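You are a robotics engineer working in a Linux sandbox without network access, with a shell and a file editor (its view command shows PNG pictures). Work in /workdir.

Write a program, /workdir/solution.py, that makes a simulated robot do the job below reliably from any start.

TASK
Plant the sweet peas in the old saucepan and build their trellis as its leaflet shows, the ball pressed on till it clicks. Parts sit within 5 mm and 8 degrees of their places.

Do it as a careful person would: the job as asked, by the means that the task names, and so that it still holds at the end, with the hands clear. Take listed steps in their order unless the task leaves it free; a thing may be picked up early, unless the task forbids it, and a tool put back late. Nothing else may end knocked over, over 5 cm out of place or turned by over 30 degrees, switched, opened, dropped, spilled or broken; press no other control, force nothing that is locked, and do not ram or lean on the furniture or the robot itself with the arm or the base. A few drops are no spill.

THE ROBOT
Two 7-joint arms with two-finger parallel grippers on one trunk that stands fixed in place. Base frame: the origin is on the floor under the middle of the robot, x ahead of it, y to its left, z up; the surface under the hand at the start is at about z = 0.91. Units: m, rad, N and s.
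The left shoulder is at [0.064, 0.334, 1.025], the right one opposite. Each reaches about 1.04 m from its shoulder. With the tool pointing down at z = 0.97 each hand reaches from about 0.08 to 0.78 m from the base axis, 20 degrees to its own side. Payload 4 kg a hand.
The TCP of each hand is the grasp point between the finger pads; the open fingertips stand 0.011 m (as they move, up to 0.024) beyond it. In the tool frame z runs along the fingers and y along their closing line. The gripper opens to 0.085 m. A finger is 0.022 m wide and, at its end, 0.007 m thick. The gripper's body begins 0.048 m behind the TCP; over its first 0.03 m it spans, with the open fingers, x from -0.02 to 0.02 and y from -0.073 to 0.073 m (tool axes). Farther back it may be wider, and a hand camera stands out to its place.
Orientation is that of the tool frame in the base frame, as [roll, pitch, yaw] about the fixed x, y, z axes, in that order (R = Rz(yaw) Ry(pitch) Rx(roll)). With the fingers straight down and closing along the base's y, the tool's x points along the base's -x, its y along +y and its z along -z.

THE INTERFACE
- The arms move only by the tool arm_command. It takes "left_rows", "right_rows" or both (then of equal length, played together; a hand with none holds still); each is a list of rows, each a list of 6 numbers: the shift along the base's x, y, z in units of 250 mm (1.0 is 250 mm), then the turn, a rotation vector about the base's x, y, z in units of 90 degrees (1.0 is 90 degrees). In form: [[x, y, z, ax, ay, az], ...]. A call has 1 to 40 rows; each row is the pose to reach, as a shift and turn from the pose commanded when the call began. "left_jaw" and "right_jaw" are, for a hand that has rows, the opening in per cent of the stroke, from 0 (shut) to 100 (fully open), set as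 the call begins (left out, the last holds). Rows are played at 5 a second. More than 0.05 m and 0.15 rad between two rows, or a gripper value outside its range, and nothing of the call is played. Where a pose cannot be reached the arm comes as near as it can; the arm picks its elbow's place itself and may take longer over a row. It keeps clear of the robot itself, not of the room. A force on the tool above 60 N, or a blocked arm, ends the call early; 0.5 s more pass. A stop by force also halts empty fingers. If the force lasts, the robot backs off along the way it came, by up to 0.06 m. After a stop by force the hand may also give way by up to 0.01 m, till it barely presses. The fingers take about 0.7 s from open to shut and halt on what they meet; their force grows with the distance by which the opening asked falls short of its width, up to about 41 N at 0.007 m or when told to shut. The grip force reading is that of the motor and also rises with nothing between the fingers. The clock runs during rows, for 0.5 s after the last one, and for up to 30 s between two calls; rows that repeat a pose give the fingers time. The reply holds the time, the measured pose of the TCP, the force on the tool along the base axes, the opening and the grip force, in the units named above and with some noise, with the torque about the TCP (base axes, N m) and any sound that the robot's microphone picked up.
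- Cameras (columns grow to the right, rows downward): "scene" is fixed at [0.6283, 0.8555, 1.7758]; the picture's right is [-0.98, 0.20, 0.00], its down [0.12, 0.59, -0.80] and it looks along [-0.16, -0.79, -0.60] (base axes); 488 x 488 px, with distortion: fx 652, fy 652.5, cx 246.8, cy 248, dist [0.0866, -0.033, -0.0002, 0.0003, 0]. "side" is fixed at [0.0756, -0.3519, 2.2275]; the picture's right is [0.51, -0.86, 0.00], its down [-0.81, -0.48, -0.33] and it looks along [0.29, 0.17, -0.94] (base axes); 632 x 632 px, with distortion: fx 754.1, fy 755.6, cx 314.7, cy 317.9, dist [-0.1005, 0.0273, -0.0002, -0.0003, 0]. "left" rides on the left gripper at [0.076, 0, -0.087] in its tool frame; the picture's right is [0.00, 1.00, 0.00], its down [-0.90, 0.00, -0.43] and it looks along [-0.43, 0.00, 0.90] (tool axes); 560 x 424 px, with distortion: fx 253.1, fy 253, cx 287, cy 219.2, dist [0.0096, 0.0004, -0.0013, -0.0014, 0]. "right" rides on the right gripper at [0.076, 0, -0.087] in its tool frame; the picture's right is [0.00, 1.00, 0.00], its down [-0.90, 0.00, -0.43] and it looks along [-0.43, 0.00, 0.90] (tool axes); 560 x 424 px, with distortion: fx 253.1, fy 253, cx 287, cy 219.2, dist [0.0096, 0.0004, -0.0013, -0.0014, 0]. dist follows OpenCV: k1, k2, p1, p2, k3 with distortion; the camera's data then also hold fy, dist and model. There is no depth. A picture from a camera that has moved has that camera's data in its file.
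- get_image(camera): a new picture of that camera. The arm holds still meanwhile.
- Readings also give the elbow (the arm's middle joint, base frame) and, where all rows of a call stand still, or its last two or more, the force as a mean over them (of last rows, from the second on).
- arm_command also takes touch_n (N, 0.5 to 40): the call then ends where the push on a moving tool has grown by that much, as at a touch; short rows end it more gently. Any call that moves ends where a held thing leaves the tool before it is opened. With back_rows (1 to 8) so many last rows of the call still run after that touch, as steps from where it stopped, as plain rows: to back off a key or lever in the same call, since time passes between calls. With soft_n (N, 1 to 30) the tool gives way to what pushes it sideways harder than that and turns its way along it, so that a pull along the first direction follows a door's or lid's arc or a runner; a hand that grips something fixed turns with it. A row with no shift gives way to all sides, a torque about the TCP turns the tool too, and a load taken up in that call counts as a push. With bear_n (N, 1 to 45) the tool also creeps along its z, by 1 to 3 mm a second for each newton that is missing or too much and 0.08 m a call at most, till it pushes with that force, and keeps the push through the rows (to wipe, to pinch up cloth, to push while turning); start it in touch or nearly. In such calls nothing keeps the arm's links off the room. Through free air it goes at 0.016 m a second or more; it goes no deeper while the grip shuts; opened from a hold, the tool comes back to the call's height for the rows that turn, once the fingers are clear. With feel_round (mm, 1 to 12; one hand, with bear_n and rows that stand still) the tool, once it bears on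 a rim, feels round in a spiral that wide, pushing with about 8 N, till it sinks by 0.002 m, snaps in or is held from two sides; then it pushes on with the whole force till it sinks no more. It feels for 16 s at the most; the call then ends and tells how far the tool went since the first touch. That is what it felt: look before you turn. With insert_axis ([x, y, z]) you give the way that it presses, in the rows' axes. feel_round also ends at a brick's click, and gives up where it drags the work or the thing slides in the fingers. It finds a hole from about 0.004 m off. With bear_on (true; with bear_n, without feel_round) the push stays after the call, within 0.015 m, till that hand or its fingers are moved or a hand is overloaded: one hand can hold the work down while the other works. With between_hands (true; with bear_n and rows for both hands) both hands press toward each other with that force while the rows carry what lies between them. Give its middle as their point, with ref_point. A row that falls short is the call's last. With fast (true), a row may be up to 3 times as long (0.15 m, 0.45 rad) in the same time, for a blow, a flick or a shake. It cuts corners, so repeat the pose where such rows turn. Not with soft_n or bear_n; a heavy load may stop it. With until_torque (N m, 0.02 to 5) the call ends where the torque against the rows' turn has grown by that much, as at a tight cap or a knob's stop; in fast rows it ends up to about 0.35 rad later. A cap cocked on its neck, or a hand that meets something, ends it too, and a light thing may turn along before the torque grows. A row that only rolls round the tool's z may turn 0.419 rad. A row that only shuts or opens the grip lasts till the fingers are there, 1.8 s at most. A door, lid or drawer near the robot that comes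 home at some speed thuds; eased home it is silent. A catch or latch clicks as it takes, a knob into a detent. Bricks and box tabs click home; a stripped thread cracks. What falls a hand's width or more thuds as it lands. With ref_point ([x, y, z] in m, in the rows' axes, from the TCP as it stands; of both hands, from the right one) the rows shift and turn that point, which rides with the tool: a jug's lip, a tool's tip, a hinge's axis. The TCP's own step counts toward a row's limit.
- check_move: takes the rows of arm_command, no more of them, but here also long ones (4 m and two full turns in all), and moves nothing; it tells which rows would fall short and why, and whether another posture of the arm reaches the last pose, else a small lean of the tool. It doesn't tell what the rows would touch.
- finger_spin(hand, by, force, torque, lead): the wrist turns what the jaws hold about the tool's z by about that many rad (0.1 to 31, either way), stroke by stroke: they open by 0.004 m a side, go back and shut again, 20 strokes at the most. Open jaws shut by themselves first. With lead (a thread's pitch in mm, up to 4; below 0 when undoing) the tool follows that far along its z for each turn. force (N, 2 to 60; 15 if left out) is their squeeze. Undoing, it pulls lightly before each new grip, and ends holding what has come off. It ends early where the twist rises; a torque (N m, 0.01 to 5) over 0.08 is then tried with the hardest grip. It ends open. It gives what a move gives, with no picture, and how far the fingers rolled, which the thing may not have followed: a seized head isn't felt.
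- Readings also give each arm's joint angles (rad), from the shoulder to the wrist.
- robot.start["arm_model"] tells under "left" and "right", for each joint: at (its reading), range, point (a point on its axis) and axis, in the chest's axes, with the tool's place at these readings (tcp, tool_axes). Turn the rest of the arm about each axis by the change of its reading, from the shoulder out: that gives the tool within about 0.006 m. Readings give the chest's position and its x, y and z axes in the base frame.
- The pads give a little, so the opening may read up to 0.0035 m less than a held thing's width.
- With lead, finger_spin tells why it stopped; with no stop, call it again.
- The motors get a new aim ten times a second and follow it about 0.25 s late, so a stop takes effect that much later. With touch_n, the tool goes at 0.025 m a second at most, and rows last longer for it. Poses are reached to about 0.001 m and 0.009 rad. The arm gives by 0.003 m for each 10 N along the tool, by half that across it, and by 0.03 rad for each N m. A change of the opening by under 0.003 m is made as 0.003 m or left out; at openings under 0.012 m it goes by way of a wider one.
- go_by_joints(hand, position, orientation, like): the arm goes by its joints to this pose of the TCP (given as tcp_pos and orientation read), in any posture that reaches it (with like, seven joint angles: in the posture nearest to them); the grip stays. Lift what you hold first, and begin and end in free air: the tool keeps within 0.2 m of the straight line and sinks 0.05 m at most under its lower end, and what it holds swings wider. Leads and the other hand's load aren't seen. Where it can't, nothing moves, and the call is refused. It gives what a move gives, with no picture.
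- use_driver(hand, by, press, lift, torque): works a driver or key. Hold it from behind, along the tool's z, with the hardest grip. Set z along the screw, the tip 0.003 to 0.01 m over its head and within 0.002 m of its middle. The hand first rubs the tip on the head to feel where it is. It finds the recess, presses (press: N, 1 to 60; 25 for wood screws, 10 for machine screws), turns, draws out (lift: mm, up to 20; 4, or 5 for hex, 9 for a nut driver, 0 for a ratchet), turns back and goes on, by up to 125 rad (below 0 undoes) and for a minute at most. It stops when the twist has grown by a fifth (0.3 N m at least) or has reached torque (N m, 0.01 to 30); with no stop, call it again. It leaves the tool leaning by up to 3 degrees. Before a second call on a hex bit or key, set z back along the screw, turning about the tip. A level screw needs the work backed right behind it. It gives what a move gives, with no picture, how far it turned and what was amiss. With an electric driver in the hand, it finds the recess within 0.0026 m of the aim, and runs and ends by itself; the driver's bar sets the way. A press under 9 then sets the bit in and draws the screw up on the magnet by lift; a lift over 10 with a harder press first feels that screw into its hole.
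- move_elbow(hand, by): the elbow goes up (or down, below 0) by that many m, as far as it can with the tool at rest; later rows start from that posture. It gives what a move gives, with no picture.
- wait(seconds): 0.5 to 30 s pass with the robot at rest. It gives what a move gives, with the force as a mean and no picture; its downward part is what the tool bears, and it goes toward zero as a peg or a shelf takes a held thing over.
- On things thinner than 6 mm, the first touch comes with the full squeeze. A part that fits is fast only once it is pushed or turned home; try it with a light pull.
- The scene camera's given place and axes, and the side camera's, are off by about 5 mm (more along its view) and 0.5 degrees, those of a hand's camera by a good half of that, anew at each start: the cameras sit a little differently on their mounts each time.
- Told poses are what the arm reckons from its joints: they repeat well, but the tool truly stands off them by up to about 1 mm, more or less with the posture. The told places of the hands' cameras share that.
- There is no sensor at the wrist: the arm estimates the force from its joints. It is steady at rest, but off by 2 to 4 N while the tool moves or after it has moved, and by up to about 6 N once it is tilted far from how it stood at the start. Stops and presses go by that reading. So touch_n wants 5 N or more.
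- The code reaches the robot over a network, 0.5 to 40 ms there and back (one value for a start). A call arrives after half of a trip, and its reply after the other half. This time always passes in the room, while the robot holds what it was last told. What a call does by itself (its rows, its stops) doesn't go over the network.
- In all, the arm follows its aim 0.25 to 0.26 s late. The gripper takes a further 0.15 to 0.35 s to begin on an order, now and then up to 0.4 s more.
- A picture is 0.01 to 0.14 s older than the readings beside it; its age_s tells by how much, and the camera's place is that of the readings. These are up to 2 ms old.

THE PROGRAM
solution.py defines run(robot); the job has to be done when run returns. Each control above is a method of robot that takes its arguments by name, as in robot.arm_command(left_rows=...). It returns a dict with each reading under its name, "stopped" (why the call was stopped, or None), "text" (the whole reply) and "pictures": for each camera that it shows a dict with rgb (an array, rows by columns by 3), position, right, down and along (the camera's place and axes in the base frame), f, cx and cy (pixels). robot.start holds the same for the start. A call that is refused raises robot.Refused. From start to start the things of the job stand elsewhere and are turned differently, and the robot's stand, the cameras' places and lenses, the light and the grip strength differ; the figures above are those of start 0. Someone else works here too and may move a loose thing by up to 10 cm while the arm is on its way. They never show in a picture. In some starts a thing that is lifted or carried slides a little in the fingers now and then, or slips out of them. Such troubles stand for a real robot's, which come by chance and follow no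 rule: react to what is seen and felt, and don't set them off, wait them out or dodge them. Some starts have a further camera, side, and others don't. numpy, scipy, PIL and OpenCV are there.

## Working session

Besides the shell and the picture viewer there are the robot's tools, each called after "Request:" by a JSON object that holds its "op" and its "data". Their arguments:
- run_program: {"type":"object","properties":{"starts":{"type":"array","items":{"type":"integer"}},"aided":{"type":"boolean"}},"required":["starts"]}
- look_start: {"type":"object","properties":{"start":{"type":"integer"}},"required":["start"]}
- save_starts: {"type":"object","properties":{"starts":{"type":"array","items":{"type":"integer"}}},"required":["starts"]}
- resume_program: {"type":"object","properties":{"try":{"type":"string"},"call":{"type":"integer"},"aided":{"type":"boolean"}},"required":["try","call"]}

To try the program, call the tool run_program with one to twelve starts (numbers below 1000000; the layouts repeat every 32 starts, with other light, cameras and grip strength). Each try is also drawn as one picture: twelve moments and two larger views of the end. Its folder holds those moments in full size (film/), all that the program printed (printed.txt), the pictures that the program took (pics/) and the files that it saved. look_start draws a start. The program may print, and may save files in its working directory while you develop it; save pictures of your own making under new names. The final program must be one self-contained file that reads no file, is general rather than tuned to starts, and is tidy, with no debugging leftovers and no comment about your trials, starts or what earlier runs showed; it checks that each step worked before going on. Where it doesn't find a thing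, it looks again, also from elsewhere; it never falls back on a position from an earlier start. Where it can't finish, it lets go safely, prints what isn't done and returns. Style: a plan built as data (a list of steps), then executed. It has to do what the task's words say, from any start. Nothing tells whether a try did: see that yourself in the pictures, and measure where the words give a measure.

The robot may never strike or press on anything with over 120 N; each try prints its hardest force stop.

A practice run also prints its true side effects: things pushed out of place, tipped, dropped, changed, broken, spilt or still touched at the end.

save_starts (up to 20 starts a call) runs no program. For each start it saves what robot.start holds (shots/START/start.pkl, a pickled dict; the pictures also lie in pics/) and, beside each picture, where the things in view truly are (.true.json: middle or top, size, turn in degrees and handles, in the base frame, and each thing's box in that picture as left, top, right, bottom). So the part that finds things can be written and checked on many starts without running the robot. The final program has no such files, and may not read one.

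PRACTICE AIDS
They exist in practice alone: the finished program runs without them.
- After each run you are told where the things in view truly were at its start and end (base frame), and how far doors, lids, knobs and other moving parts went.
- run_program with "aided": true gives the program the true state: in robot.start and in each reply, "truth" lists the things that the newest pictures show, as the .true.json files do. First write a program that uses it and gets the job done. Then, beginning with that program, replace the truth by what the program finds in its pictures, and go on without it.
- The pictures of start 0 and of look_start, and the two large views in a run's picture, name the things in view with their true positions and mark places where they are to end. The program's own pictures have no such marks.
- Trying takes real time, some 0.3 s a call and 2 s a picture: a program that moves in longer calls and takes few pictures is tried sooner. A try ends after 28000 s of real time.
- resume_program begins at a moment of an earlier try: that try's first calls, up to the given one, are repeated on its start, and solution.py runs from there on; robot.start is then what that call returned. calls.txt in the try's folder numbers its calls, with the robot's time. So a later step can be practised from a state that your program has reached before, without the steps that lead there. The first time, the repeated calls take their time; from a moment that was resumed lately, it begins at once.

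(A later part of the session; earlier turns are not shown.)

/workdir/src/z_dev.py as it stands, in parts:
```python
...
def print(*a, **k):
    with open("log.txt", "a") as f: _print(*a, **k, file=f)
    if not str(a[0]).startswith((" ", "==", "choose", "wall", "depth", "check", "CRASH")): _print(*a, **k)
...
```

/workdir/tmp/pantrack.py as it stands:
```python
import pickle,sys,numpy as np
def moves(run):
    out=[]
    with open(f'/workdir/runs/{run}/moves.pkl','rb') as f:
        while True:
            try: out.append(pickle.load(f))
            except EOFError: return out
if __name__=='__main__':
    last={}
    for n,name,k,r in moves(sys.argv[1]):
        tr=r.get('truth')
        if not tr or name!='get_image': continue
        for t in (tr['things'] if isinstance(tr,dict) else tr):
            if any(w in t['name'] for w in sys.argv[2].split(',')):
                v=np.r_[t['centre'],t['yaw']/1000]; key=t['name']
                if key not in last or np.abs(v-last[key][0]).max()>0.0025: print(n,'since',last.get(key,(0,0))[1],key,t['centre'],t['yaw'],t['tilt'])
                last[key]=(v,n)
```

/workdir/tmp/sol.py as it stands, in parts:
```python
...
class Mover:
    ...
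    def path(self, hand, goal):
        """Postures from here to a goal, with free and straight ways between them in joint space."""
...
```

Request:
{"op": "run_program", "data": {"starts": [256,257,258,259,261,262,263,265,267,268,270,271], "aided": true}}

```text
start 256: the program ran to its end; ended at 606 s after 433 calls; force stops 0; side effects: none; picture: runs/042_start256/film.png
truly, at the start (base frame, m): old red saucepan middle [0.496, -0.034, 0.962], turned -85.0 degrees; white trellis hoop middle [0.315, -0.343, 0.918], turned 177.0 degrees; sweet pea seedling middle [0.304, -0.021, 0.951], turned -93.0 degrees; blue trellis hoop middle [0.561, 0.131, 0.918], turned -73.0 degrees; sweet pea seedling middle [0.334, -0.111, 0.951], turned -55.0 degrees; beaded cane middle [0.477, -0.391, 1.06], turned -77.0 degrees; sweet pea label middle [0.487, -0.44, 0.962], turned -78.0 degrees; sweet pea seedling middle [0.33, -0.203, 0.951], turned -175.0 degrees; beaded cane middle [0.466, -0.342, 1.06], turned -77.0 degrees; beaded cane middle [0.455, -0.293, 1.06], turned -77.0 degrees; green trellis dome middle [0.34, 0.119, 0.948], turned -83.0 degrees; yellow ball finial middle [0.265, -0.224, 0.925], turned -154.0 degrees; cane rack middle [0.471, -0.366, 0.93], turned -78.0 degrees
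truly, at the end (base frame, m): old red saucepan middle [0.496, -0.034, 0.962], turned -85.0 degrees; white trellis hoop middle [0.504, -0.099, 1.156], turned -85.0 degrees; sweet pea seedling middle [0.461, -0.102, 0.991], turned -119.0 degrees; blue trellis hoop middle [0.504, -0.101, 1.083], turned -85.0 degrees; sweet pea seedling middle [0.517, -0.062, 0.991], turned -77.0 degrees; beaded cane middle [0.474, -0.157, 1.07], turned -57.0 degrees; sweet pea label middle [0.441, -0.141, 0.998], turned -85.0 degrees; sweet pea seedling middle [0.523, -0.132, 0.991], turned 170.0 degrees; beaded cane middle [0.465, -0.047, 1.07], turned -25.0 degrees; beaded cane middle [0.565, -0.094, 1.07], turned -41.0 degrees; green trellis dome middle [0.494, -0.114, 1.237], turned 155.0 degrees; yellow ball finial middle [0.501, -0.1, 1.283], turned -176.0 degrees
All steps are done.

start 257: the program ran to its end; ended at 619 s after 454 calls; force stops 0; side effects: none; picture: runs/042_start257/film.png
truly, at the start (base frame, m): old red saucepan middle [0.509, -0.08, 0.962], turned -91.0 degrees; white trellis hoop middle [0.411, -0.407, 0.918], turned 79.0 degrees; sweet pea seedling middle [0.357, -0.07, 0.951], turned -90.0 degrees; blue trellis hoop middle [0.629, 0.061, 0.918], turned -92.0 degrees; sweet pea seedling middle [0.338, -0.134, 0.951], turned -82.0 degrees; beaded cane middle [0.569, -0.445, 1.06], turned -87.0 degrees; sweet pea label middle [0.572, -0.494, 0.962], turned -87.0 degrees; sweet pea seedling middle [0.362, -0.271, 0.951], turned -3.0 degrees; beaded cane middle [0.566, -0.395, 1.06], turned -87.0 degrees; beaded cane middle [0.564, -0.345, 1.06], turned -87.0 degrees; green trellis dome middle [0.472, 0.115, 0.948],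 turned -86.0 degrees; yellow ball finial middle [0.455, -0.285, 0.925], turned 39.0 degrees; cane rack middle [0.567, -0.42, 0.93], turned -87.0 degrees; trellis leaflet middle [0.816, -0.11, 1.043], turned -90.0 degrees; small pink saucer middle [0.652, 0.28, 0.919], turned -90.0 degrees; bare succulent middle [0.772, 0.22, 0.945], turned -90.0 degrees
truly, at the end (base frame, m): old red saucepan middle [0.509, -0.08, 0.962], turned -91.0 degrees; white trellis hoop middle [0.507, -0.147, 1.156], turned 149.0 degrees; sweet pea seedling middle [0.528, -0.109, 0.991], turned -113.0 degrees; blue trellis hoop middle [0.505, -0.148, 1.083], turned 149.0 degrees; sweet pea seedling middle [0.527, -0.178, 0.991], turned -99.0 degrees; beaded cane middle [0.475, -0.2, 1.07], turned -61.0 degrees; sweet pea label middle [0.442, -0.179, 0.998], turned -91.0 degrees; sweet pea seedling middle [0.469, -0.146, 0.991], turned 15.0 degrees; beaded cane middle [0.477, -0.089, 1.07], turned -46.0 degrees; beaded cane middle [0.572, -0.146, 1.07], turned -62.0 degrees; green trellis dome middle [0.524, -0.145, 1.237], turned -91.0 degrees; yellow ball finial middle [0.508, -0.144, 1.283], turned -166.0 degrees
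All steps are done.

start 258: the program ran to its end; ended at 635 s after 450 calls; force stops 0; side effects: none; picture: runs/042_start258/film.png
truly, at the start (base frame, m): old red saucepan middle [0.468, -0.031, 0.962], turned -92.0 degrees; white trellis hoop middle [0.357, -0.374, 0.918], turned -70.0 degrees; sweet pea seedling middle [0.618, -0.161, 0.951], turned -65.0 degrees; blue trellis hoop middle [0.564, 0.101, 0.918], turned -106.0 degrees; sweet pea seedling middle [0.297, -0.08, 0.951], turned -115.0 degrees; beaded cane middle [0.537, -0.377, 1.06], turned -90.0 degrees; sweet pea label middle [0.537, -0.427, 0.962], turned -90.0 degrees; sweet pea seedling middle [0.3, -0.202, 0.951], turned -102.0 degrees; beaded cane middle [0.538, -0.327, 1.06], turned -90.0 degrees; beaded cane middle [0.538, -0.277, 1.06], turned -90.0 degrees; green trellis dome middle [0.356, 0.114, 0.948], turned -91.0 degrees; yellow ball finial middle [0.409, -0.24, 0.925], turned 96.0 degrees; cane rack middle [0.537, -0.352, 0.93], turned -90.0 degrees
truly, at the end (base frame, m): old red saucepan middle [0.468, -0.031, 0.962], turned -92.0 degrees; white trellis hoop middle [0.465, -0.094, 1.156], turned 29.0 degrees; sweet pea seedling middle [0.487, -0.061, 0.991], turned -56.0 degrees; blue trellis hoop middle [0.469, -0.096, 1.083], turned -91.0 degrees; sweet pea seedling middle [0.484, -0.133, 0.991], turned -153.0 degrees; beaded cane middle [0.432, -0.15, 1.07], turned -61.0 degrees; sweet pea label middle [0.402, -0.129, 0.998], turned -92.0 degrees; sweet pea seedling middle [0.425, -0.096, 0.991], turned -103.0 degrees; beaded cane middle [0.435, -0.039, 1.07], turned -60.0 degrees; beaded cane middle [0.53, -0.097, 1.07], turned -71.0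 degrees; green trellis dome middle [0.457, -0.109, 1.237], turned 148.0 degrees; yellow ball finial middle [0.466, -0.096, 1.283], turned -137.0 degrees
All steps are done.

start 259: the program ran to its end; ended at 648 s after 465 calls; force stops 0; side effects: none; picture: runs/042_start259/film.png
truly, at the start (base frame, m): old red saucepan middle [0.502, -0.125, 0.962], turned -90.0 degrees; white trellis hoop middle [0.422, -0.47, 0.918], turned -4.0 degrees; sweet pea seedling middle [0.351, -0.118, 0.951], turned -86.0 degrees; blue trellis hoop middle [0.61, -0.015, 0.918], turned -85.0 degrees; sweet pea seedling middle [0.327, -0.217, 0.951], turned -157.0 degrees; beaded cane middle [0.592, -0.469, 1.06], turned -69.0 degrees; sweet pea label middle [0.61, -0.516, 0.962], turned -69.0 degrees; sweet pea seedling middle [0.36, -0.3, 0.951], turned -1.0 degrees; beaded cane middle [0.575, -0.423, 1.06], turned -69.0 degrees; beaded cane middle [0.557, -0.376, 1.06], turned -69.0 degrees; green trellis dome middle [0.447, 0.062, 0.948], turned -81.0 degrees; yellow ball finial middle [0.471, -0.323, 0.925], turned -20.0 degrees; cane rack middle [0.583, -0.446, 0.93], turned -69.0 degrees; small pink saucer middle [0.652, 0.23, 0.919], turned -90.0 degrees; trellis leaflet middle [0.816, -0.16, 1.043], turned -90.0 degrees; bare succulent middle [0.772, 0.17, 0.945], turned -90.0 degrees
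truly, at the end (base frame, m): old red saucepan middle [0.499, -0.126, 0.962], turned -89.0 degrees; white trellis hoop middle [0.499, -0.193, 1.156], turned 151.0 degrees; sweet pea seedling middle [0.521, -0.157, 0.991], turned -105.0 degrees; blue trellis hoop middle [0.503, -0.19, 1.083], turned -88.0 degrees; sweet pea seedling middle [0.52, -0.226, 0.991], turned -163.0 degrees; beaded cane middle [0.47, -0.247, 1.07], turned -44.0 degrees; sweet pea label middle [0.438, -0.228, 0.998], turned -88.0 degrees; sweet pea seedling middle [0.46, -0.194, 0.991], turned 17.0 degrees; beaded cane middle [0.467, -0.137, 1.07], turned -30.0 degrees; beaded cane middle [0.564, -0.19, 1.07], turned -45.0 degrees; green trellis dome middle [0.516, -0.19, 1.237], turned -89.0 degrees; yellow ball finial middle [0.5, -0.191, 1.283], turned -116.0 degrees
The seedling 1 has slipped out of the fingers.
All steps are done.

start 261: the program ran to its end; ended at 647 s after 461 calls; force stops 0; side effects: none; picture: runs/042_start261/film.png
truly, at the start (base frame, m): old red saucepan middle [0.452, -0.025, 0.962], turned -90.0 degrees; white trellis hoop middle [0.313, -0.413, 0.918], turned 140.0 degrees; sweet pea seedling middle [0.317, -0.019, 0.951], turned -56.0 degrees; blue trellis hoop middle [0.545, 0.13, 0.918], turned -92.0 degrees; sweet pea seedling middle [0.433, -0.223, 0.951], turned -115.0 degrees; beaded cane middle [0.544, -0.367, 1.06], turned -97.0 degrees; sweet pea label middle [0.538, -0.417, 0.962], turned -97.0 degrees; sweet pea seedling middle [0.279, -0.164, 0.951], turned 176.0 degrees; beaded cane middle [0.55, -0.318, 1.06], turned -97.0 degrees; beaded cane middle [0.556, -0.268, 1.06], turned -97.0 degrees; green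 trellis dome middle [0.338, 0.099, 0.948], turned -89.0 degrees; yellow ball finial middle [0.453, -0.29, 0.925], turned -161.0 degrees; cane rack middle [0.547, -0.342, 0.93], turned -97.0 degrees
truly, at the end (base frame, m): old red saucepan middle [0.452, -0.025, 0.962], turned -90.0 degrees; white trellis hoop middle [0.455, -0.09, 1.156], turned -90.0 degrees; sweet pea seedling middle [0.473, -0.126, 0.991], turned -74.0 degrees; blue trellis hoop middle [0.456, -0.091, 1.083], turned -87.0 degrees; sweet pea seedling middle [0.472, -0.056, 0.991], turned -98.0 degrees; beaded cane middle [0.42, -0.146, 1.07], turned -73.0 degrees; sweet pea label middle [0.388, -0.126, 0.997], turned -90.0 degrees; sweet pea seedling middle [0.411, -0.091, 0.991], turned 174.0 degrees; beaded cane middle [0.42, -0.035, 1.07], turned -43.0 degrees; beaded cane middle [0.516, -0.09, 1.07], turned -75.0 degrees; green trellis dome middle [0.468, -0.09, 1.237], turned -90.0 degrees; yellow ball finial middle [0.452, -0.09, 1.283], turned -136.0 degrees
All steps are done.

start 262: the program ran to its end; ended at 583 s after 439 calls; force stops 0; side effects: none; picture: runs/042_start262/film.png
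truly, at the start (base frame, m): old red saucepan middle [0.521, -0.037, 0.962], turned -88.0 degrees; white trellis hoop middle [0.436, -0.335, 0.918], turned -87.0 degrees; sweet pea seedling middle [0.357, -0.02, 0.951], turned -90.0 degrees; blue trellis hoop middle [0.604, 0.101, 0.918], turned -105.0 degrees; sweet pea seedling middle [0.677, -0.155, 0.951], turned -80.0 degrees; beaded cane middle [0.581, -0.374, 1.06], turned -94.0 degrees; sweet pea label middle [0.578, -0.424, 0.962], turned -94.0 degrees; sweet pea seedling middle [0.382, -0.104, 0.951], turned 51.0 degrees; beaded cane middle [0.585, -0.324, 1.06], turned -94.0 degrees; beaded cane middle [0.588, -0.274, 1.06], turned -94.0 degrees; green trellis dome middle [0.428, 0.161, 0.948], turned -74.0 degrees; yellow ball finial middle [0.358, -0.451, 0.925], turned 19.0 degrees; cane rack middle [0.583, -0.349, 0.93], turned -94.0 degrees
truly, at the end (base frame, m): old red saucepan middle [0.521, -0.037, 0.962], turned -88.0 degrees; white trellis hoop middle [0.522, -0.104, 1.156], turned 153.0 degrees; sweet pea seedling middle [0.484, -0.104, 0.991], turned -105.0 degrees; blue trellis hoop middle [0.526, -0.1, 1.083], turned -86.0 degrees; sweet pea seedling middle [0.546, -0.137, 0.991], turned -70.0 degrees; beaded cane middle [0.494, -0.158, 1.07], turned -72.0 degrees; sweet pea label middle [0.461, -0.14, 0.998], turned -88.0 degrees; sweet pea seedling middle [0.541, -0.066, 0.991], turned 44.0 degrees; beaded cane middle [0.489, -0.048, 1.07], turned -59.0 degrees; beaded cane middle [0.588, -0.099, 1.07], turned -73.0 degrees; green trellis dome middle [0.539, -0.101, 1.237], turned -88.0 degrees; yellow ball finial middle [0.523, -0.101, 1.283], turned 167.0 degrees
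All steps are done.

start 263: the program ran to its end; ended at 776 s after 582 calls; force stops 0; side effects: none; picture: runs/042_start263/film.png
truly, at the start (base frame, m): old red saucepan middle [0.452, -0.075, 0.962], turned -90.0 degrees; white trellis hoop middle [0.37, -0.473, 0.918], turned -152.0 degrees; sweet pea seedling middle [0.262, -0.102, 0.951], turned 3.0 degrees; blue trellis hoop middle [0.533, 0.095, 0.918], turned -93.0 degrees; sweet pea seedling middle [0.318, -0.198, 0.951], turned 66.0 degrees; beaded cane middle [0.543, -0.433, 1.06], turned -102.0 degrees; sweet pea label middle [0.532, -0.481, 0.962], turned -102.0 degrees; sweet pea seedling middle [0.445, -0.326, 0.951], turned -46.0 degrees; beaded cane middle [0.553, -0.384, 1.06], turned -102.0 degrees; beaded cane middle [0.564, -0.335, 1.06], turned -102.0 degrees; green trellis dome middle [0.365, 0.106, 0.948], turned -103.0 degrees; yellow ball finial middle [0.581, -0.119, 0.925], turned 66.0 degrees; cane rack middle [0.548, -0.408, 0.93], turned -102.0 degrees; small pink saucer middle [0.602, 0.28, 0.919], turned -90.0 degrees; trellis leaflet middle [0.766, -0.11, 1.043], turned -90.0 degrees; bare succulent middle [0.722, 0.22, 0.945], turned -90.0 degrees
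truly, at the end (base frame, m): old red saucepan middle [0.452, -0.075, 0.962], turned -90.0 degrees; white trellis hoop middle [0.455, -0.14, 1.156], turned -90.0 degrees; sweet pea seedling middle [0.413, -0.138, 0.991], turned -13.0 degrees; blue trellis hoop middle [0.455, -0.141, 1.083], turned -89.0 degrees; sweet pea seedling middle [0.473, -0.105, 0.991], turned 66.0 degrees; beaded cane middle [0.42, -0.196, 1.07], turned -46.0 degrees; sweet pea label middle [0.388, -0.176, 0.997], turned -90.0 degrees; sweet pea seedling middle [0.472, -0.174, 0.991], turned -14.0 degrees; beaded cane middle [0.42, -0.085, 1.07], turned -45.0 degrees; beaded cane middle [0.516, -0.14, 1.07], turned -75.0 degrees; green trellis dome middle [0.468, -0.14, 1.237], turned -91.0 degrees; yellow ball finial middle [0.452, -0.14, 1.283], turned -109.0 degrees
Step 'stand cane 2 in its ferrule': the cane 2 does not go into its place.
The ball is not where it was; looking for it.
All steps are done.

start 265: the program ran to its end; ended at 564 s after 420 calls; force stops 0; side effects: none; picture: runs/042_start265/film.png
truly, at the start (base frame, m): old red saucepan middle [0.552, -0.028, 0.962], turned -93.0 degrees; white trellis hoop middle [0.4, -0.377, 0.918], turned 38.0 degrees; sweet pea seedling middle [0.342, -0.021, 0.951], turned -107.0 degrees; blue trellis hoop middle [0.603, 0.167, 0.918], turned -90.0 degrees; sweet pea seedling middle [0.373, -0.2, 0.951], turned 26.0 degrees; beaded cane middle [0.582, -0.371, 1.06], turned -82.0 degrees; sweet pea label middle [0.589, -0.42, 0.962], turned -82.0 degrees; sweet pea seedling middle [0.359, -0.115, 0.951], turned 103.0 degrees; beaded cane middle [0.575, -0.321, 1.06], turned -82.0 degrees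; beaded cane middle [0.568, -0.272, 1.06], turned -82.0 degrees; green trellis dome middle [0.401, 0.137, 0.948], turned -86.0 degrees; yellow ball finial middle [0.441, -0.235, 0.925], turned 34.0 degrees; cane rack middle [0.578, -0.346, 0.93], turned -82.0 degrees
truly, at the end (base frame, m): old red saucepan middle [0.552, -0.028, 0.962], turned -93.0 degrees; white trellis hoop middle [0.547, -0.095, 1.156], turned 147.0 degrees; sweet pea seedling middle [0.508, -0.09, 0.991], turned -127.0 degrees; blue trellis hoop middle [0.552, -0.095, 1.083], turned -92.0 degrees; sweet pea seedling middle [0.566, -0.128, 0.991], turned 26.0 degrees; beaded cane middle [0.514, -0.147, 1.07], turned -47.0 degrees; sweet pea label middle [0.483, -0.126, 0.997], turned -94.0 degrees; sweet pea seedling middle [0.572, -0.06, 0.991], turned 98.0 degrees; beaded cane middle [0.519, -0.036, 1.07], turned -47.0 degrees; beaded cane middle [0.612, -0.096, 1.07], turned -48.0 degrees; green trellis dome middle [0.564, -0.094, 1.237], turned -93.0 degrees; yellow ball finial middle [0.548, -0.093, 1.283], turned -177.0 degrees; trellis leaflet middle [0.816, -0.06, 1.043], turned -90.0 degrees
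All steps are done.

start 267: the program ran to its end; ended at 704 s after 489 calls; force stops 0; side effects: none; picture: runs/042_start267/film.png
truly, at the start (base frame, m): old red saucepan middle [0.402, -0.125, 0.962], turned -90.0 degrees; white trellis hoop middle [0.337, -0.485, 0.918], turned -12.0 degrees; sweet pea seedling middle [0.251, -0.115, 0.951], turned -86.0 degrees; blue trellis hoop middle [0.48, 0.048, 0.918], turned -76.0 degrees; sweet pea seedling middle [0.555, -0.248, 0.951], turned 23.0 degrees; beaded cane middle [0.546, -0.431, 1.06], turned -90.0 degrees; sweet pea label middle [0.546, -0.481, 0.962], turned -90.0 degrees; sweet pea seedling middle [0.322, -0.332, 0.951], turned 78.0 degrees; beaded cane middle [0.547, -0.381, 1.06], turned -90.0 degrees; beaded cane middle [0.547, -0.331, 1.06], turned -90.0 degrees; green trellis dome middle [0.296, -0.01, 0.948], turned -92.0 degrees; trellis leaflet middle [0.716, -0.16, 1.043], turned -90.0 degrees; small pink saucer middle [0.552, 0.23, 0.919], turned -90.0 degrees; bare succulent middle [0.672, 0.17, 0.945], turned -90.0 degrees; cane rack middle [0.546, -0.406, 0.93], turned -90.0 degrees; pink teacup middle [0.676, 0.263, 0.936], turned -130.0 degrees
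truly, at the end (base frame, m): old red saucepan middle [0.402, -0.125, 0.962], turned -90.0 degrees; white trellis hoop middle [0.401, -0.192, 1.156], turned 149.0 degrees; sweet pea seedling middle [0.363, -0.189, 0.991], turned -121.0 degrees; blue trellis hoop middle [0.406, -0.192, 1.083], turned -90.0 degrees; sweet pea seedling middle [0.423, -0.225, 0.991], turned 38.0 degrees; beaded cane middle [0.37, -0.245, 1.07], turned -61.0 degrees; sweet pea label middle [0.338, -0.226, 0.997], turned -90.0 degrees; sweet pea seedling middle [0.422, -0.156, 0.991], turned 76.0 degrees; beaded cane middle [0.37, -0.134, 1.07], turned -33.0 degrees; beaded cane middle [0.466, -0.19, 1.07], turned -61.0 degrees; green trellis dome middle [0.393, -0.203, 1.237], turned 149.0 degrees; yellow ball finial middle [0.402, -0.189, 1.283], turned 123.0 degrees
The ball has slipped out of the fingers.
Step 'press on the ball': the ball has slid in the fingers.
All steps are done.

start 268: the program ran to its end; ended at 593 s after 446 calls; force stops 0; side effects: none; picture: runs/042_start268/film.png
truly, at the start (base frame, m): old red saucepan middle [0.452, -0.025, 0.962], turned -90.0 degrees; white trellis hoop middle [0.367, -0.377, 0.918], turned -83.0 degrees; sweet pea seedling middle [0.312, -0.04, 0.951], turned -112.0 degrees; blue trellis hoop middle [0.521, 0.14, 0.918], turned -69.0 degrees; sweet pea seedling middle [0.419, -0.221, 0.951], turned -100.0 degrees; beaded cane middle [0.536, -0.337, 1.06], turned -110.0 degrees; sweet pea label middle [0.519, -0.384, 0.962], turned -110.0 degrees; sweet pea seedling middle [0.283, -0.134, 0.951], turned 1.0 degrees; beaded cane middle [0.553, -0.291, 1.06], turned -110.0 degrees; beaded cane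 middle [0.57, -0.244, 1.06], turned -110.0 degrees; green trellis dome middle [0.34, 0.129, 0.948], turned -84.0 degrees; yellow ball finial middle [0.273, -0.224, 0.925], turned -155.0 degrees; cane rack middle [0.545, -0.314, 0.93], turned -110.0 degrees
truly, at the end (base frame, m): old red saucepan middle [0.452, -0.025, 0.962], turned -90.0 degrees; white trellis hoop middle [0.451, -0.088, 1.156], turned 30.0 degrees; sweet pea seedling middle [0.473, -0.125, 0.991], turned -134.0 degrees; blue trellis hoop middle [0.454, -0.091, 1.083], turned -90.0 degrees; sweet pea seedling middle [0.472, -0.054, 0.991], turned -78.0 degrees; beaded cane middle [0.42, -0.145, 1.07], turned -91.0 degrees; sweet pea label middle [0.387, -0.126, 0.998], turned -90.0 degrees; sweet pea seedling middle [0.411, -0.089, 0.991], turned -2.0 degrees; beaded cane middle [0.42, -0.034, 1.07], turned -60.0 degrees; beaded cane middle [0.516, -0.09, 1.07], turned -90.0 degrees; green trellis dome middle [0.444, -0.103, 1.237], turned 149.0 degrees; yellow ball finial middle [0.452, -0.09, 1.283], turned -173.0 degrees
All steps are done.

start 270: the program ran to its end; ended at 629 s after 446 calls; force stops 0; side effects: none; picture: runs/042_start270/film.png
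truly, at the start (base frame, m): old red saucepan middle [0.452, -0.025, 0.962], turned -90.0 degrees; white trellis hoop middle [0.312, -0.383, 0.918], turned 114.0 degrees; sweet pea seedling middle [0.629, -0.166, 0.951], turned 164.0 degrees; blue trellis hoop middle [0.557, 0.108, 0.918], turned -106.0 degrees; sweet pea seedling middle [0.322, -0.08, 0.951], turned 98.0 degrees; beaded cane middle [0.477, -0.383, 1.06], turned -93.0 degrees; sweet pea label middle [0.474, -0.433, 0.962], turned -93.0 degrees; sweet pea seedling middle [0.296, -0.222, 0.951], turned 111.0 degrees; beaded cane middle [0.479, -0.333, 1.06], turned -93.0 degrees; beaded cane middle [0.481, -0.283, 1.06], turned -93.0 degrees; green trellis dome middle [0.387, 0.154, 0.948], turned -90.0 degrees; yellow ball finial middle [0.363, -0.245, 0.925], turned 38.0 degrees; cane rack middle [0.478, -0.358, 0.93], turned -93.0 degrees; small pink saucer middle [0.602, 0.33, 0.919], turned -90.0 degrees
truly, at the end (base frame, m): old red saucepan middle [0.452, -0.025, 0.962], turned -90.0 degrees; white trellis hoop middle [0.454, -0.09, 1.156], turned -90.0 degrees; sweet pea seedling middle [0.471, -0.125, 0.991], turned -179.0 degrees; blue trellis hoop middle [0.456, -0.09, 1.083], turned -90.0 degrees; sweet pea seedling middle [0.471, -0.055, 0.991], turned 86.0 degrees; beaded cane middle [0.42, -0.145, 1.07], turned -59.0 degrees; sweet pea label middle [0.388, -0.126, 0.997], turned -92.0 degrees; sweet pea seedling middle [0.414, -0.091, 0.991], turned 123.0 degrees; beaded cane middle [0.42, -0.035, 1.07], turned -46.0 degrees; beaded cane middle [0.516, -0.09, 1.07], turned -59.0 degrees; green trellis dome middle [0.444, -0.104, 1.237], turned 151.0 degrees; yellow ball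 finial middle [0.452, -0.09, 1.283], turned -134.0 degrees
All steps are done.

start 271: the program ran to its end; ended at 560 s after 426 calls; force stops 0; side effects: none; picture: runs/042_start271/film.png
truly, at the start (base frame, m): old red saucepan middle [0.476, -0.077, 0.962], turned -91.0 degrees; white trellis hoop middle [0.34, -0.435, 0.918], turned -164.0 degrees; sweet pea seedling middle [0.293, -0.07, 0.951], turned -93.0 degrees; blue trellis hoop middle [0.529, 0.117, 0.918], turned -103.0 degrees; sweet pea seedling middle [0.331, -0.273, 0.951], turned -63.0 degrees; beaded cane middle [0.554, -0.423, 1.06], turned -121.0 degrees; sweet pea label middle [0.528, -0.466, 0.962], turned -121.0 degrees; sweet pea seedling middle [0.614, -0.214, 0.951], turned -168.0 degrees; beaded cane middle [0.579, -0.38, 1.06], turned -121.0 degrees; beaded cane middle [0.605, -0.337, 1.06], turned -121.0 degrees; green trellis dome middle [0.347, 0.06, 0.948], turned -95.0 degrees; yellow ball finial middle [0.265, -0.288, 0.925], turned -99.0 degrees; cane rack middle [0.567, -0.401, 0.93], turned -121.0 degrees
truly, at the end (base frame, m): old red saucepan middle [0.476, -0.077, 0.962], turned -91.0 degrees; white trellis hoop middle [0.477, -0.143, 1.156], turned -91.0 degrees; sweet pea seedling middle [0.434, -0.142, 0.991], turned -115.0 degrees; blue trellis hoop middle [0.478, -0.143, 1.083], turned -90.0 degrees; sweet pea seedling middle [0.492, -0.177, 0.991], turned -44.0 degrees; beaded cane middle [0.442, -0.198, 1.07], turned -106.0 degrees; sweet pea label middle [0.412, -0.177, 0.998], turned -91.0 degrees; sweet pea seedling middle [0.494, -0.108, 0.991], turned -151.0 degrees; beaded cane middle [0.444, -0.087, 1.07], turned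 -75.0 degrees; beaded cane middle [0.539, -0.144, 1.07], turned -106.0 degrees; green trellis dome middle [0.49, -0.143, 1.237], turned -91.0 degrees; yellow ball finial middle [0.474, -0.143, 1.283], turned -173.0 degrees
All steps are done.
```

```bash
cd /workdir/runs; grep -av "^  fit" 042_start263/log.txt | awk '/== cane/{c++} c==1' | cut -c1-175 | head -70
```

```text
== cane 1 done at call 222 t 305 cpu 47
choose cane 2 right aside False leeway 0 w 0.008 tilt 60 az 0 above 0 at [ 0.5525 -0.3829  0.9155]
  #223 t307 r arm jaw=26 p[ 0.4721 -0.1676  1.1384] F[ 0.   0.3 -2.7] w0.0224 g0  
  #228 t313 r arm touch=8 p[ 0.5416 -0.3835  1.1053] F[ 0.1 -0.9 -1. ] w0.0224 g0  
  #229 t314 r arm jaw=0 p[ 0.5412 -0.3834  1.1051] F[-0.6 -1.7 -0.8] w0.0076 g41  
  #236 t322 l arm jaw=100 p[0.4794 0.0008 1.0371] F[0.2 1.5 0.7] w0.0853 g0  
  mates [-0.3 -0.7 0.0|-0.0 -0.0 0.2]
  grip #242 moved 3.0 mytilt 0 cane 2: err[-0.9 -0.1 -1.6] true z[1.044, 1.335] tilt 0 yaw -45.0 (mine -45.5)
  mates [-0.2 -0.0 -0.0|0.0 -0.0 0.0]
  grip #245 moved 3.8 mytilt 0 cane 2: err[-0.7 -1.5 1.4] true z[0.997, 1.287] tilt 0 yaw -45.0 (mine -45.4)
  #247 t337 r arm touch=6 p[ 0.4145 -0.0954  1.1748] F[ 1.6  2.  -1.9] w0.0076 g42 stopped in row 7 (right hand): TOUCH 
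  #248 t338 r arm touch=6 p[ 0.4144 -0.0959  1.1737] F[-0.5  2.8 -3.6] w0.0076 g42 stopped in row 4 (right hand): TOUCH 
  #249 t339 r arm touch=6 p[ 0.4145 -0.0957  1.1736] F[-2.   2.  -0.5] w0.0076 g42 stopped in row 3 (right hand): TOUCH 
  mates [0.0 0.1 -0.0|0.0 -0.0 0.0]
  grip #251 moved 0.9 mytilt 0 cane 2: err[-1.4 -0.7 1.7] true z[0.983, 1.274] tilt 1 yaw -45.0 (mine -44.9)
  mates [-0.1 0.2 -0.0|-0.0 -0.0 -0.0]
  grip #255 moved 3.7 mytilt 1 cane 2: err[-1.2 -0.9 1.6] true z[0.993, 1.284] tilt 1 yaw -45.0 (mine -45.5)
  mates [0.1 0.0 -0.0|-0.0 -0.0 -0.0]
  grip #258 moved 3.1 mytilt 1 cane 2: err[-0.9 -1.3 1.5] true z[0.994, 1.285] tilt 2 yaw -45.0 (mine -45.0)
  #260 t346 r arm touch=6 p[ 0.4136 -0.0953  1.1749] F[1.8 1.3 0.2] w0.0076 g42 stopped in row 7 (right hand): TOUCH 
  #261 t347 r arm touch=6 p[ 0.4139 -0.0949  1.175 ] F[-0.8  2.  -0.8] w0.0076 g42 stopped in row 4 (right hand): TOUCH 
  mates [-0.1 0.1 -0.0|-0.0 -0.0 0.0]
  grip #263 moved 0.7 mytilt 0 cane 2: err[-0.7 -0.8 1.0] true z[0.985, 1.275] tilt 1 yaw -45.0 (mine -45.1)
  mates [-0.1 0.1 -0.0|-0.0 -0.0 -0.0]
  grip #267 moved 0.8 mytilt 0 cane 2: err[-1.2 -1.1 1.5] true z[0.994, 1.285] tilt 1 yaw -45.0 (mine -45.0)
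  #269 t352 r arm touch=6 p[ 0.4154 -0.0951  1.175 ] F[ 0.1  0.7 -1.5] w0.0076 g41 stopped in row 6 (right hand): TOUCH 
  #270 t354 r arm touch=6 p[ 0.4155 -0.0956  1.1743] F[ 0.4  1.5 -1.2] w0.0076 g42 stopped in row 4 (right hand): TOUCH 
  mates [-0.1 0.2 -0.0|0.0 -0.0 0.0]
  grip #272 moved 3.2 mytilt 1 cane 2: err[-1.2 -0.3 1.2] true z[0.984, 1.274] tilt 1 yaw -45.0 (mine -45.1)
  mates [-0.1 0.3 -0.0|-0.0 -0.0 -0.0]
  grip #276 moved 2.2 mytilt 1 cane 2: err[-1.0 -0.7 1.2] true z[0.994, 1.284] tilt 1 yaw -45.0 (mine -45.1)
  #278 t359 r arm touch=6 p[ 0.4123 -0.0951  1.1747] F[-0.9  1.5 -1.4] w0.0076 g41 stopped in row 6 (right hand): TOUCH 
  #279 t360 r arm touch=6 p[ 0.4121 -0.0954  1.1747] F[ 0.1  1.9 -1. ] w0.0076 g42 stopped in row 4 (right hand): TOUCH 
  mates [-0.2 -0.0 -0.0|0.0 -0.0 0.0]
  grip #281 moved 1.3 mytilt 1 cane 2: err[-0.9 -0.8 1.0] true z[0.985, 1.275] tilt 2 yaw -44.0 (mine -45.0)
  mates [-0.0 0.1 -0.0|-0.0 -0.0 -0.0]
  grip #285 moved 2.4 mytilt 1 cane 2: err[-0.9 -0.6 1.5] true z[0.994, 1.284] tilt 1 yaw -44.0 (mine -45.1)
  #287 t365 r arm touch=6 p[ 0.4137 -0.0941  1.1749] F[ 1.2  2.  -1.7] w0.0076 g42 stopped in row 6 (right hand): TOUCH 
  #288 t367 r arm touch=6 p[ 0.4132 -0.0944  1.1737] F[ 0.4  1.7 -1.8] w0.0076 g42 stopped in row 4 (right hand): TOUCH 
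  #289 t368 r arm touch=6 p[ 0.4132 -0.0939  1.1706] F[-0.8  0.7 -2. ] w0.0076 g42 stopped in row 5 (right hand): TOUCH 
  #290 t370 r arm touch=6 p[ 0.4132 -0.0946  1.167 ] F[ 0.3  1.5 -0.8] w0.0076 g42  
  #291 t373 r arm touch=6 p[ 0.4142 -0.0934  1.115 ] F[ 0.7  1.7 -1. ] w0.0076 g42 stopped in row 14 (right hand): TOUCH 
  #292 t374 r arm touch=6 p[ 0.414  -0.0934  1.115 ] F[ 0.   2.8 -1.6] w0.0076 g41 stopped in row 1 (right hand): TOUCH 
  mates [-0.0 1.3 0.2|0.0 0.0 -0.4]
  grip #294 moved 7.2 mytilt 2 cane 2: err[-0.6 -0.6 1.2] true z[0.925, 1.215] tilt 1 yaw -44.0 (mine -44.8)
  mates [-0.1 -0.6 -0.0|0.0 -0.0 0.3]
  grip #298 moved 6.1 mytilt 2 cane 2: err[-1.1 -1.1 1.5] true z[0.994, 1.284] tilt 1 yaw -44.0 (mine -44.9)
  #300 t382 r arm touch=6 p[ 0.4139 -0.096   1.1741] F[-1.2  1.8 -2.3] w0.0076 g42 stopped in row 7 (right hand): TOUCH 
  #301 t384 r arm touch=6 p[ 0.4135 -0.0967  1.1733] F[ 0.2 -0.3 -0.6] w0.0076 g42 stopped in row 4 (right hand): TOUCH 
  mates [-0.3 0.0 -0.0|0.0 -0.0 0.0]
  grip #303 moved 2.1 mytilt 0 cane 2: err[-0.5 -0.6 1.6] true z[0.983, 1.274] tilt 1 yaw -44.0 (mine -44.9)
Step 'stand cane 2 in its ferrule': the cane 2 does not go into its place.
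  #307 t387 l arm jaw=100 p[0.4542 0.0351 1.0829] F[-1.   2.2  0.7] w0.0853 g0  
  mates [0.0 0.4 0.0|0.0 -0.0 -0.1]
  grip #310 moved 3.4 mytilt 0 cane 2: err[-0.2 0.5 -1.1] true z[1.044, 1.335] tilt 1 yaw -44.0 (mine -44.8)
  mates [-0.1 -0.0 0.0|0.0 -0.0 -0.1]
  grip #313 moved 4.2 mytilt 1 cane 2: err[-0.8 -1.2 1.5] true z[0.996, 1.286] tilt 1 yaw -45.0 (mine -45.3)
  mates [-0.1 0.1 -0.0|-0.0 -0.0 -0.0]
  grip #316 moved 1.7 mytilt 0 cane 2: err[-0.4 -1.1 1.4] true z[0.994, 1.284] tilt 1 yaw -45.0 (mine -45.4)
  #318 t396 r arm touch=6 p[ 0.4132 -0.0956  1.1728] F[-1.   1.5 -1.9] w0.0076 g42 stopped in row 8 (right hand): TOUCH 
  #319 t398 r arm touch=6 p[ 0.4128 -0.095   1.1668] F[-1.1 -0.3 -0.3] w0.0076 g42  
  #320 t402 r arm touch=6 p[ 0.4143 -0.0949  1.1145] F[-0.2  1.9 -0.6] w0.0076 g42 stopped in row 14 (right hand): TOUCH 
  #321 t403 r arm touch=6 p[ 0.4134 -0.095   1.1144] F[-0.2  2.6 -2.1] w0.0076 g42 stopped in row 1 (right hand): TOUCH 
  mates [-0.0 0.7 0.1|0.0 0.0 -0.3]
  grip #323 moved 8.6 mytilt 2 cane 2: err[-0.9 -0.4 1.4] true z[0.925, 1.215] tilt 0 yaw -46.0 (mine -45.3)
  mates [-0.1 -0.3 -0.0|0.0 -0.0 0.2]
  grip #327 moved 4.4 mytilt 1 cane 2: err[-0.6 -0.7 1.4] true z[0.994, 1.284] tilt 1 yaw -46.0 (mine -45.2)
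  #329 t412 r arm touch=6 p[ 0.4137 -0.0953  1.1673] F[ 0.1  1.4 -1.7] w0.0076 g42  
  #330 t415 r arm touch=6 p[ 0.4149 -0.0946  1.1143] F[ 1.4  1.7 -1.9] w0.0076 g42 stopped in row 14 (right hand): TOUCH 
  #331 t416 r arm touch=6 p[ 0.415  -0.0946  1.1143] F[-0.9  1.3 -0.7] w0.0076 g42 stopped in row 1 (right hand): TOUCH 
```

```bash
cd /workdir/runs; grep -a "fit 24[25]_measure\|fit 294_measure\|fit 310_measure" 042_start263/log.txt | cut -c1-200; cd ../tmp; python show.py 042_start263 245_measure 294_measure
```

```text
  fit 242_measure_112: CANE [0.1 0.4 -0.1|-0.1 0.1 0.0] 243/250,128/142; SMALL_MARKS [0.2 -0.3 0.0|-0.0 -0.0 0.1] 44/47,0/0
  fit 245_measure_121: CANE [0.6 0.9 -0.1|-0.2 0.2 0.0] 206/279,180/197; SMALL_MARKS [-0.0 -0.2 -0.0|-0.0 -0.0 0.1] 40/47,0/0
  fit 294_measure_171: CANE [-3.8 -6.2 -0.0|-2.3 1.4 -0.0] 91/129,165/217; SMALL_MARKS [0.0 0.2 0.1|0.0 0.0 0.0] 38/46,47/68
  fit 310_measure_191: CANE [-0.1 -0.2 -1.8|-0.0 0.0 -0.0] 244/252,126/145; SMALL_MARKS [0.1 0.1 0.0|0.0 -0.0 -0.0] 45/46,0/0
```

View /workdir/tmp/a.png

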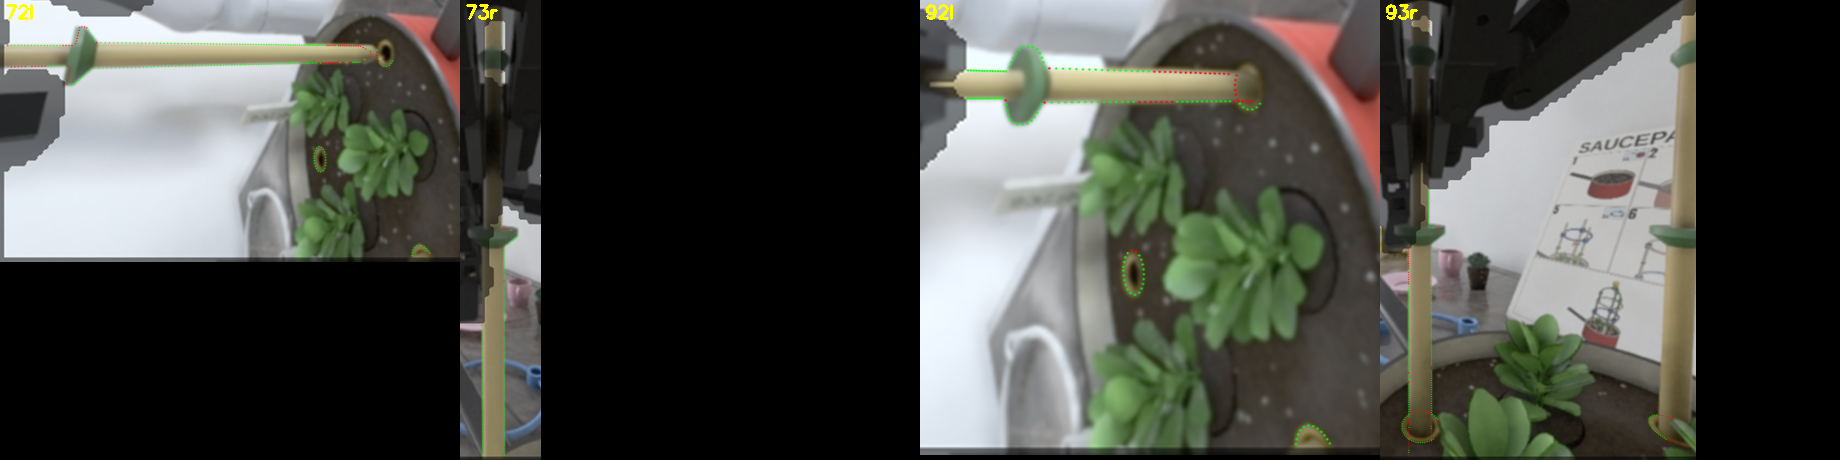

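```bash
cd /workdir/tmp; cat > t46.py <<'E'
import glob,re,os,collections,sys,numpy as np
from pantrack import moves
C=collections.defaultdict(list)
for d in sorted(sum([glob.glob(f'/workdir/runs/{p}_start*') for p in sys.argv[1:]],[])):
    run=os.path.basename(d); M=moves(run); prev=0
    for l in open(d+'/log.txt'):
        m=re.match(r'== (.*) done at call (\d+)',l)
        if not m: continue
        n=int(m[2]); seg=[x for x in M if prev<x[0]<=n]; prev=n
        if m[1]=='survey': continue
        k=0; last=False
        for _,nm,a,r in seg:
            t=a.get('touch_n')==6 if nm=='arm_command' else False
            k+=t and not last; last=t
        C[m[1].rstrip(' 123')].append((k,run))
for p,v in C.items(): print(p,sorted(collections.Counter(k for k,_ in v).items()),[r[4:].replace('start','') for k,r in v if k>2])
E
python t46.py 034 036 042
```

```text
seedling [(0, 1), (1, 108)] []
label [(0, 1), (1, 35)] []
cane [(1, 103), (5, 1), (10, 1)] ['133', '263']
blue hoop [(1, 35)] []
white hoop [(0, 1), (1, 35)] []
dome [(1, 35)] []
ball [(0, 1), (1, 36)] []
```

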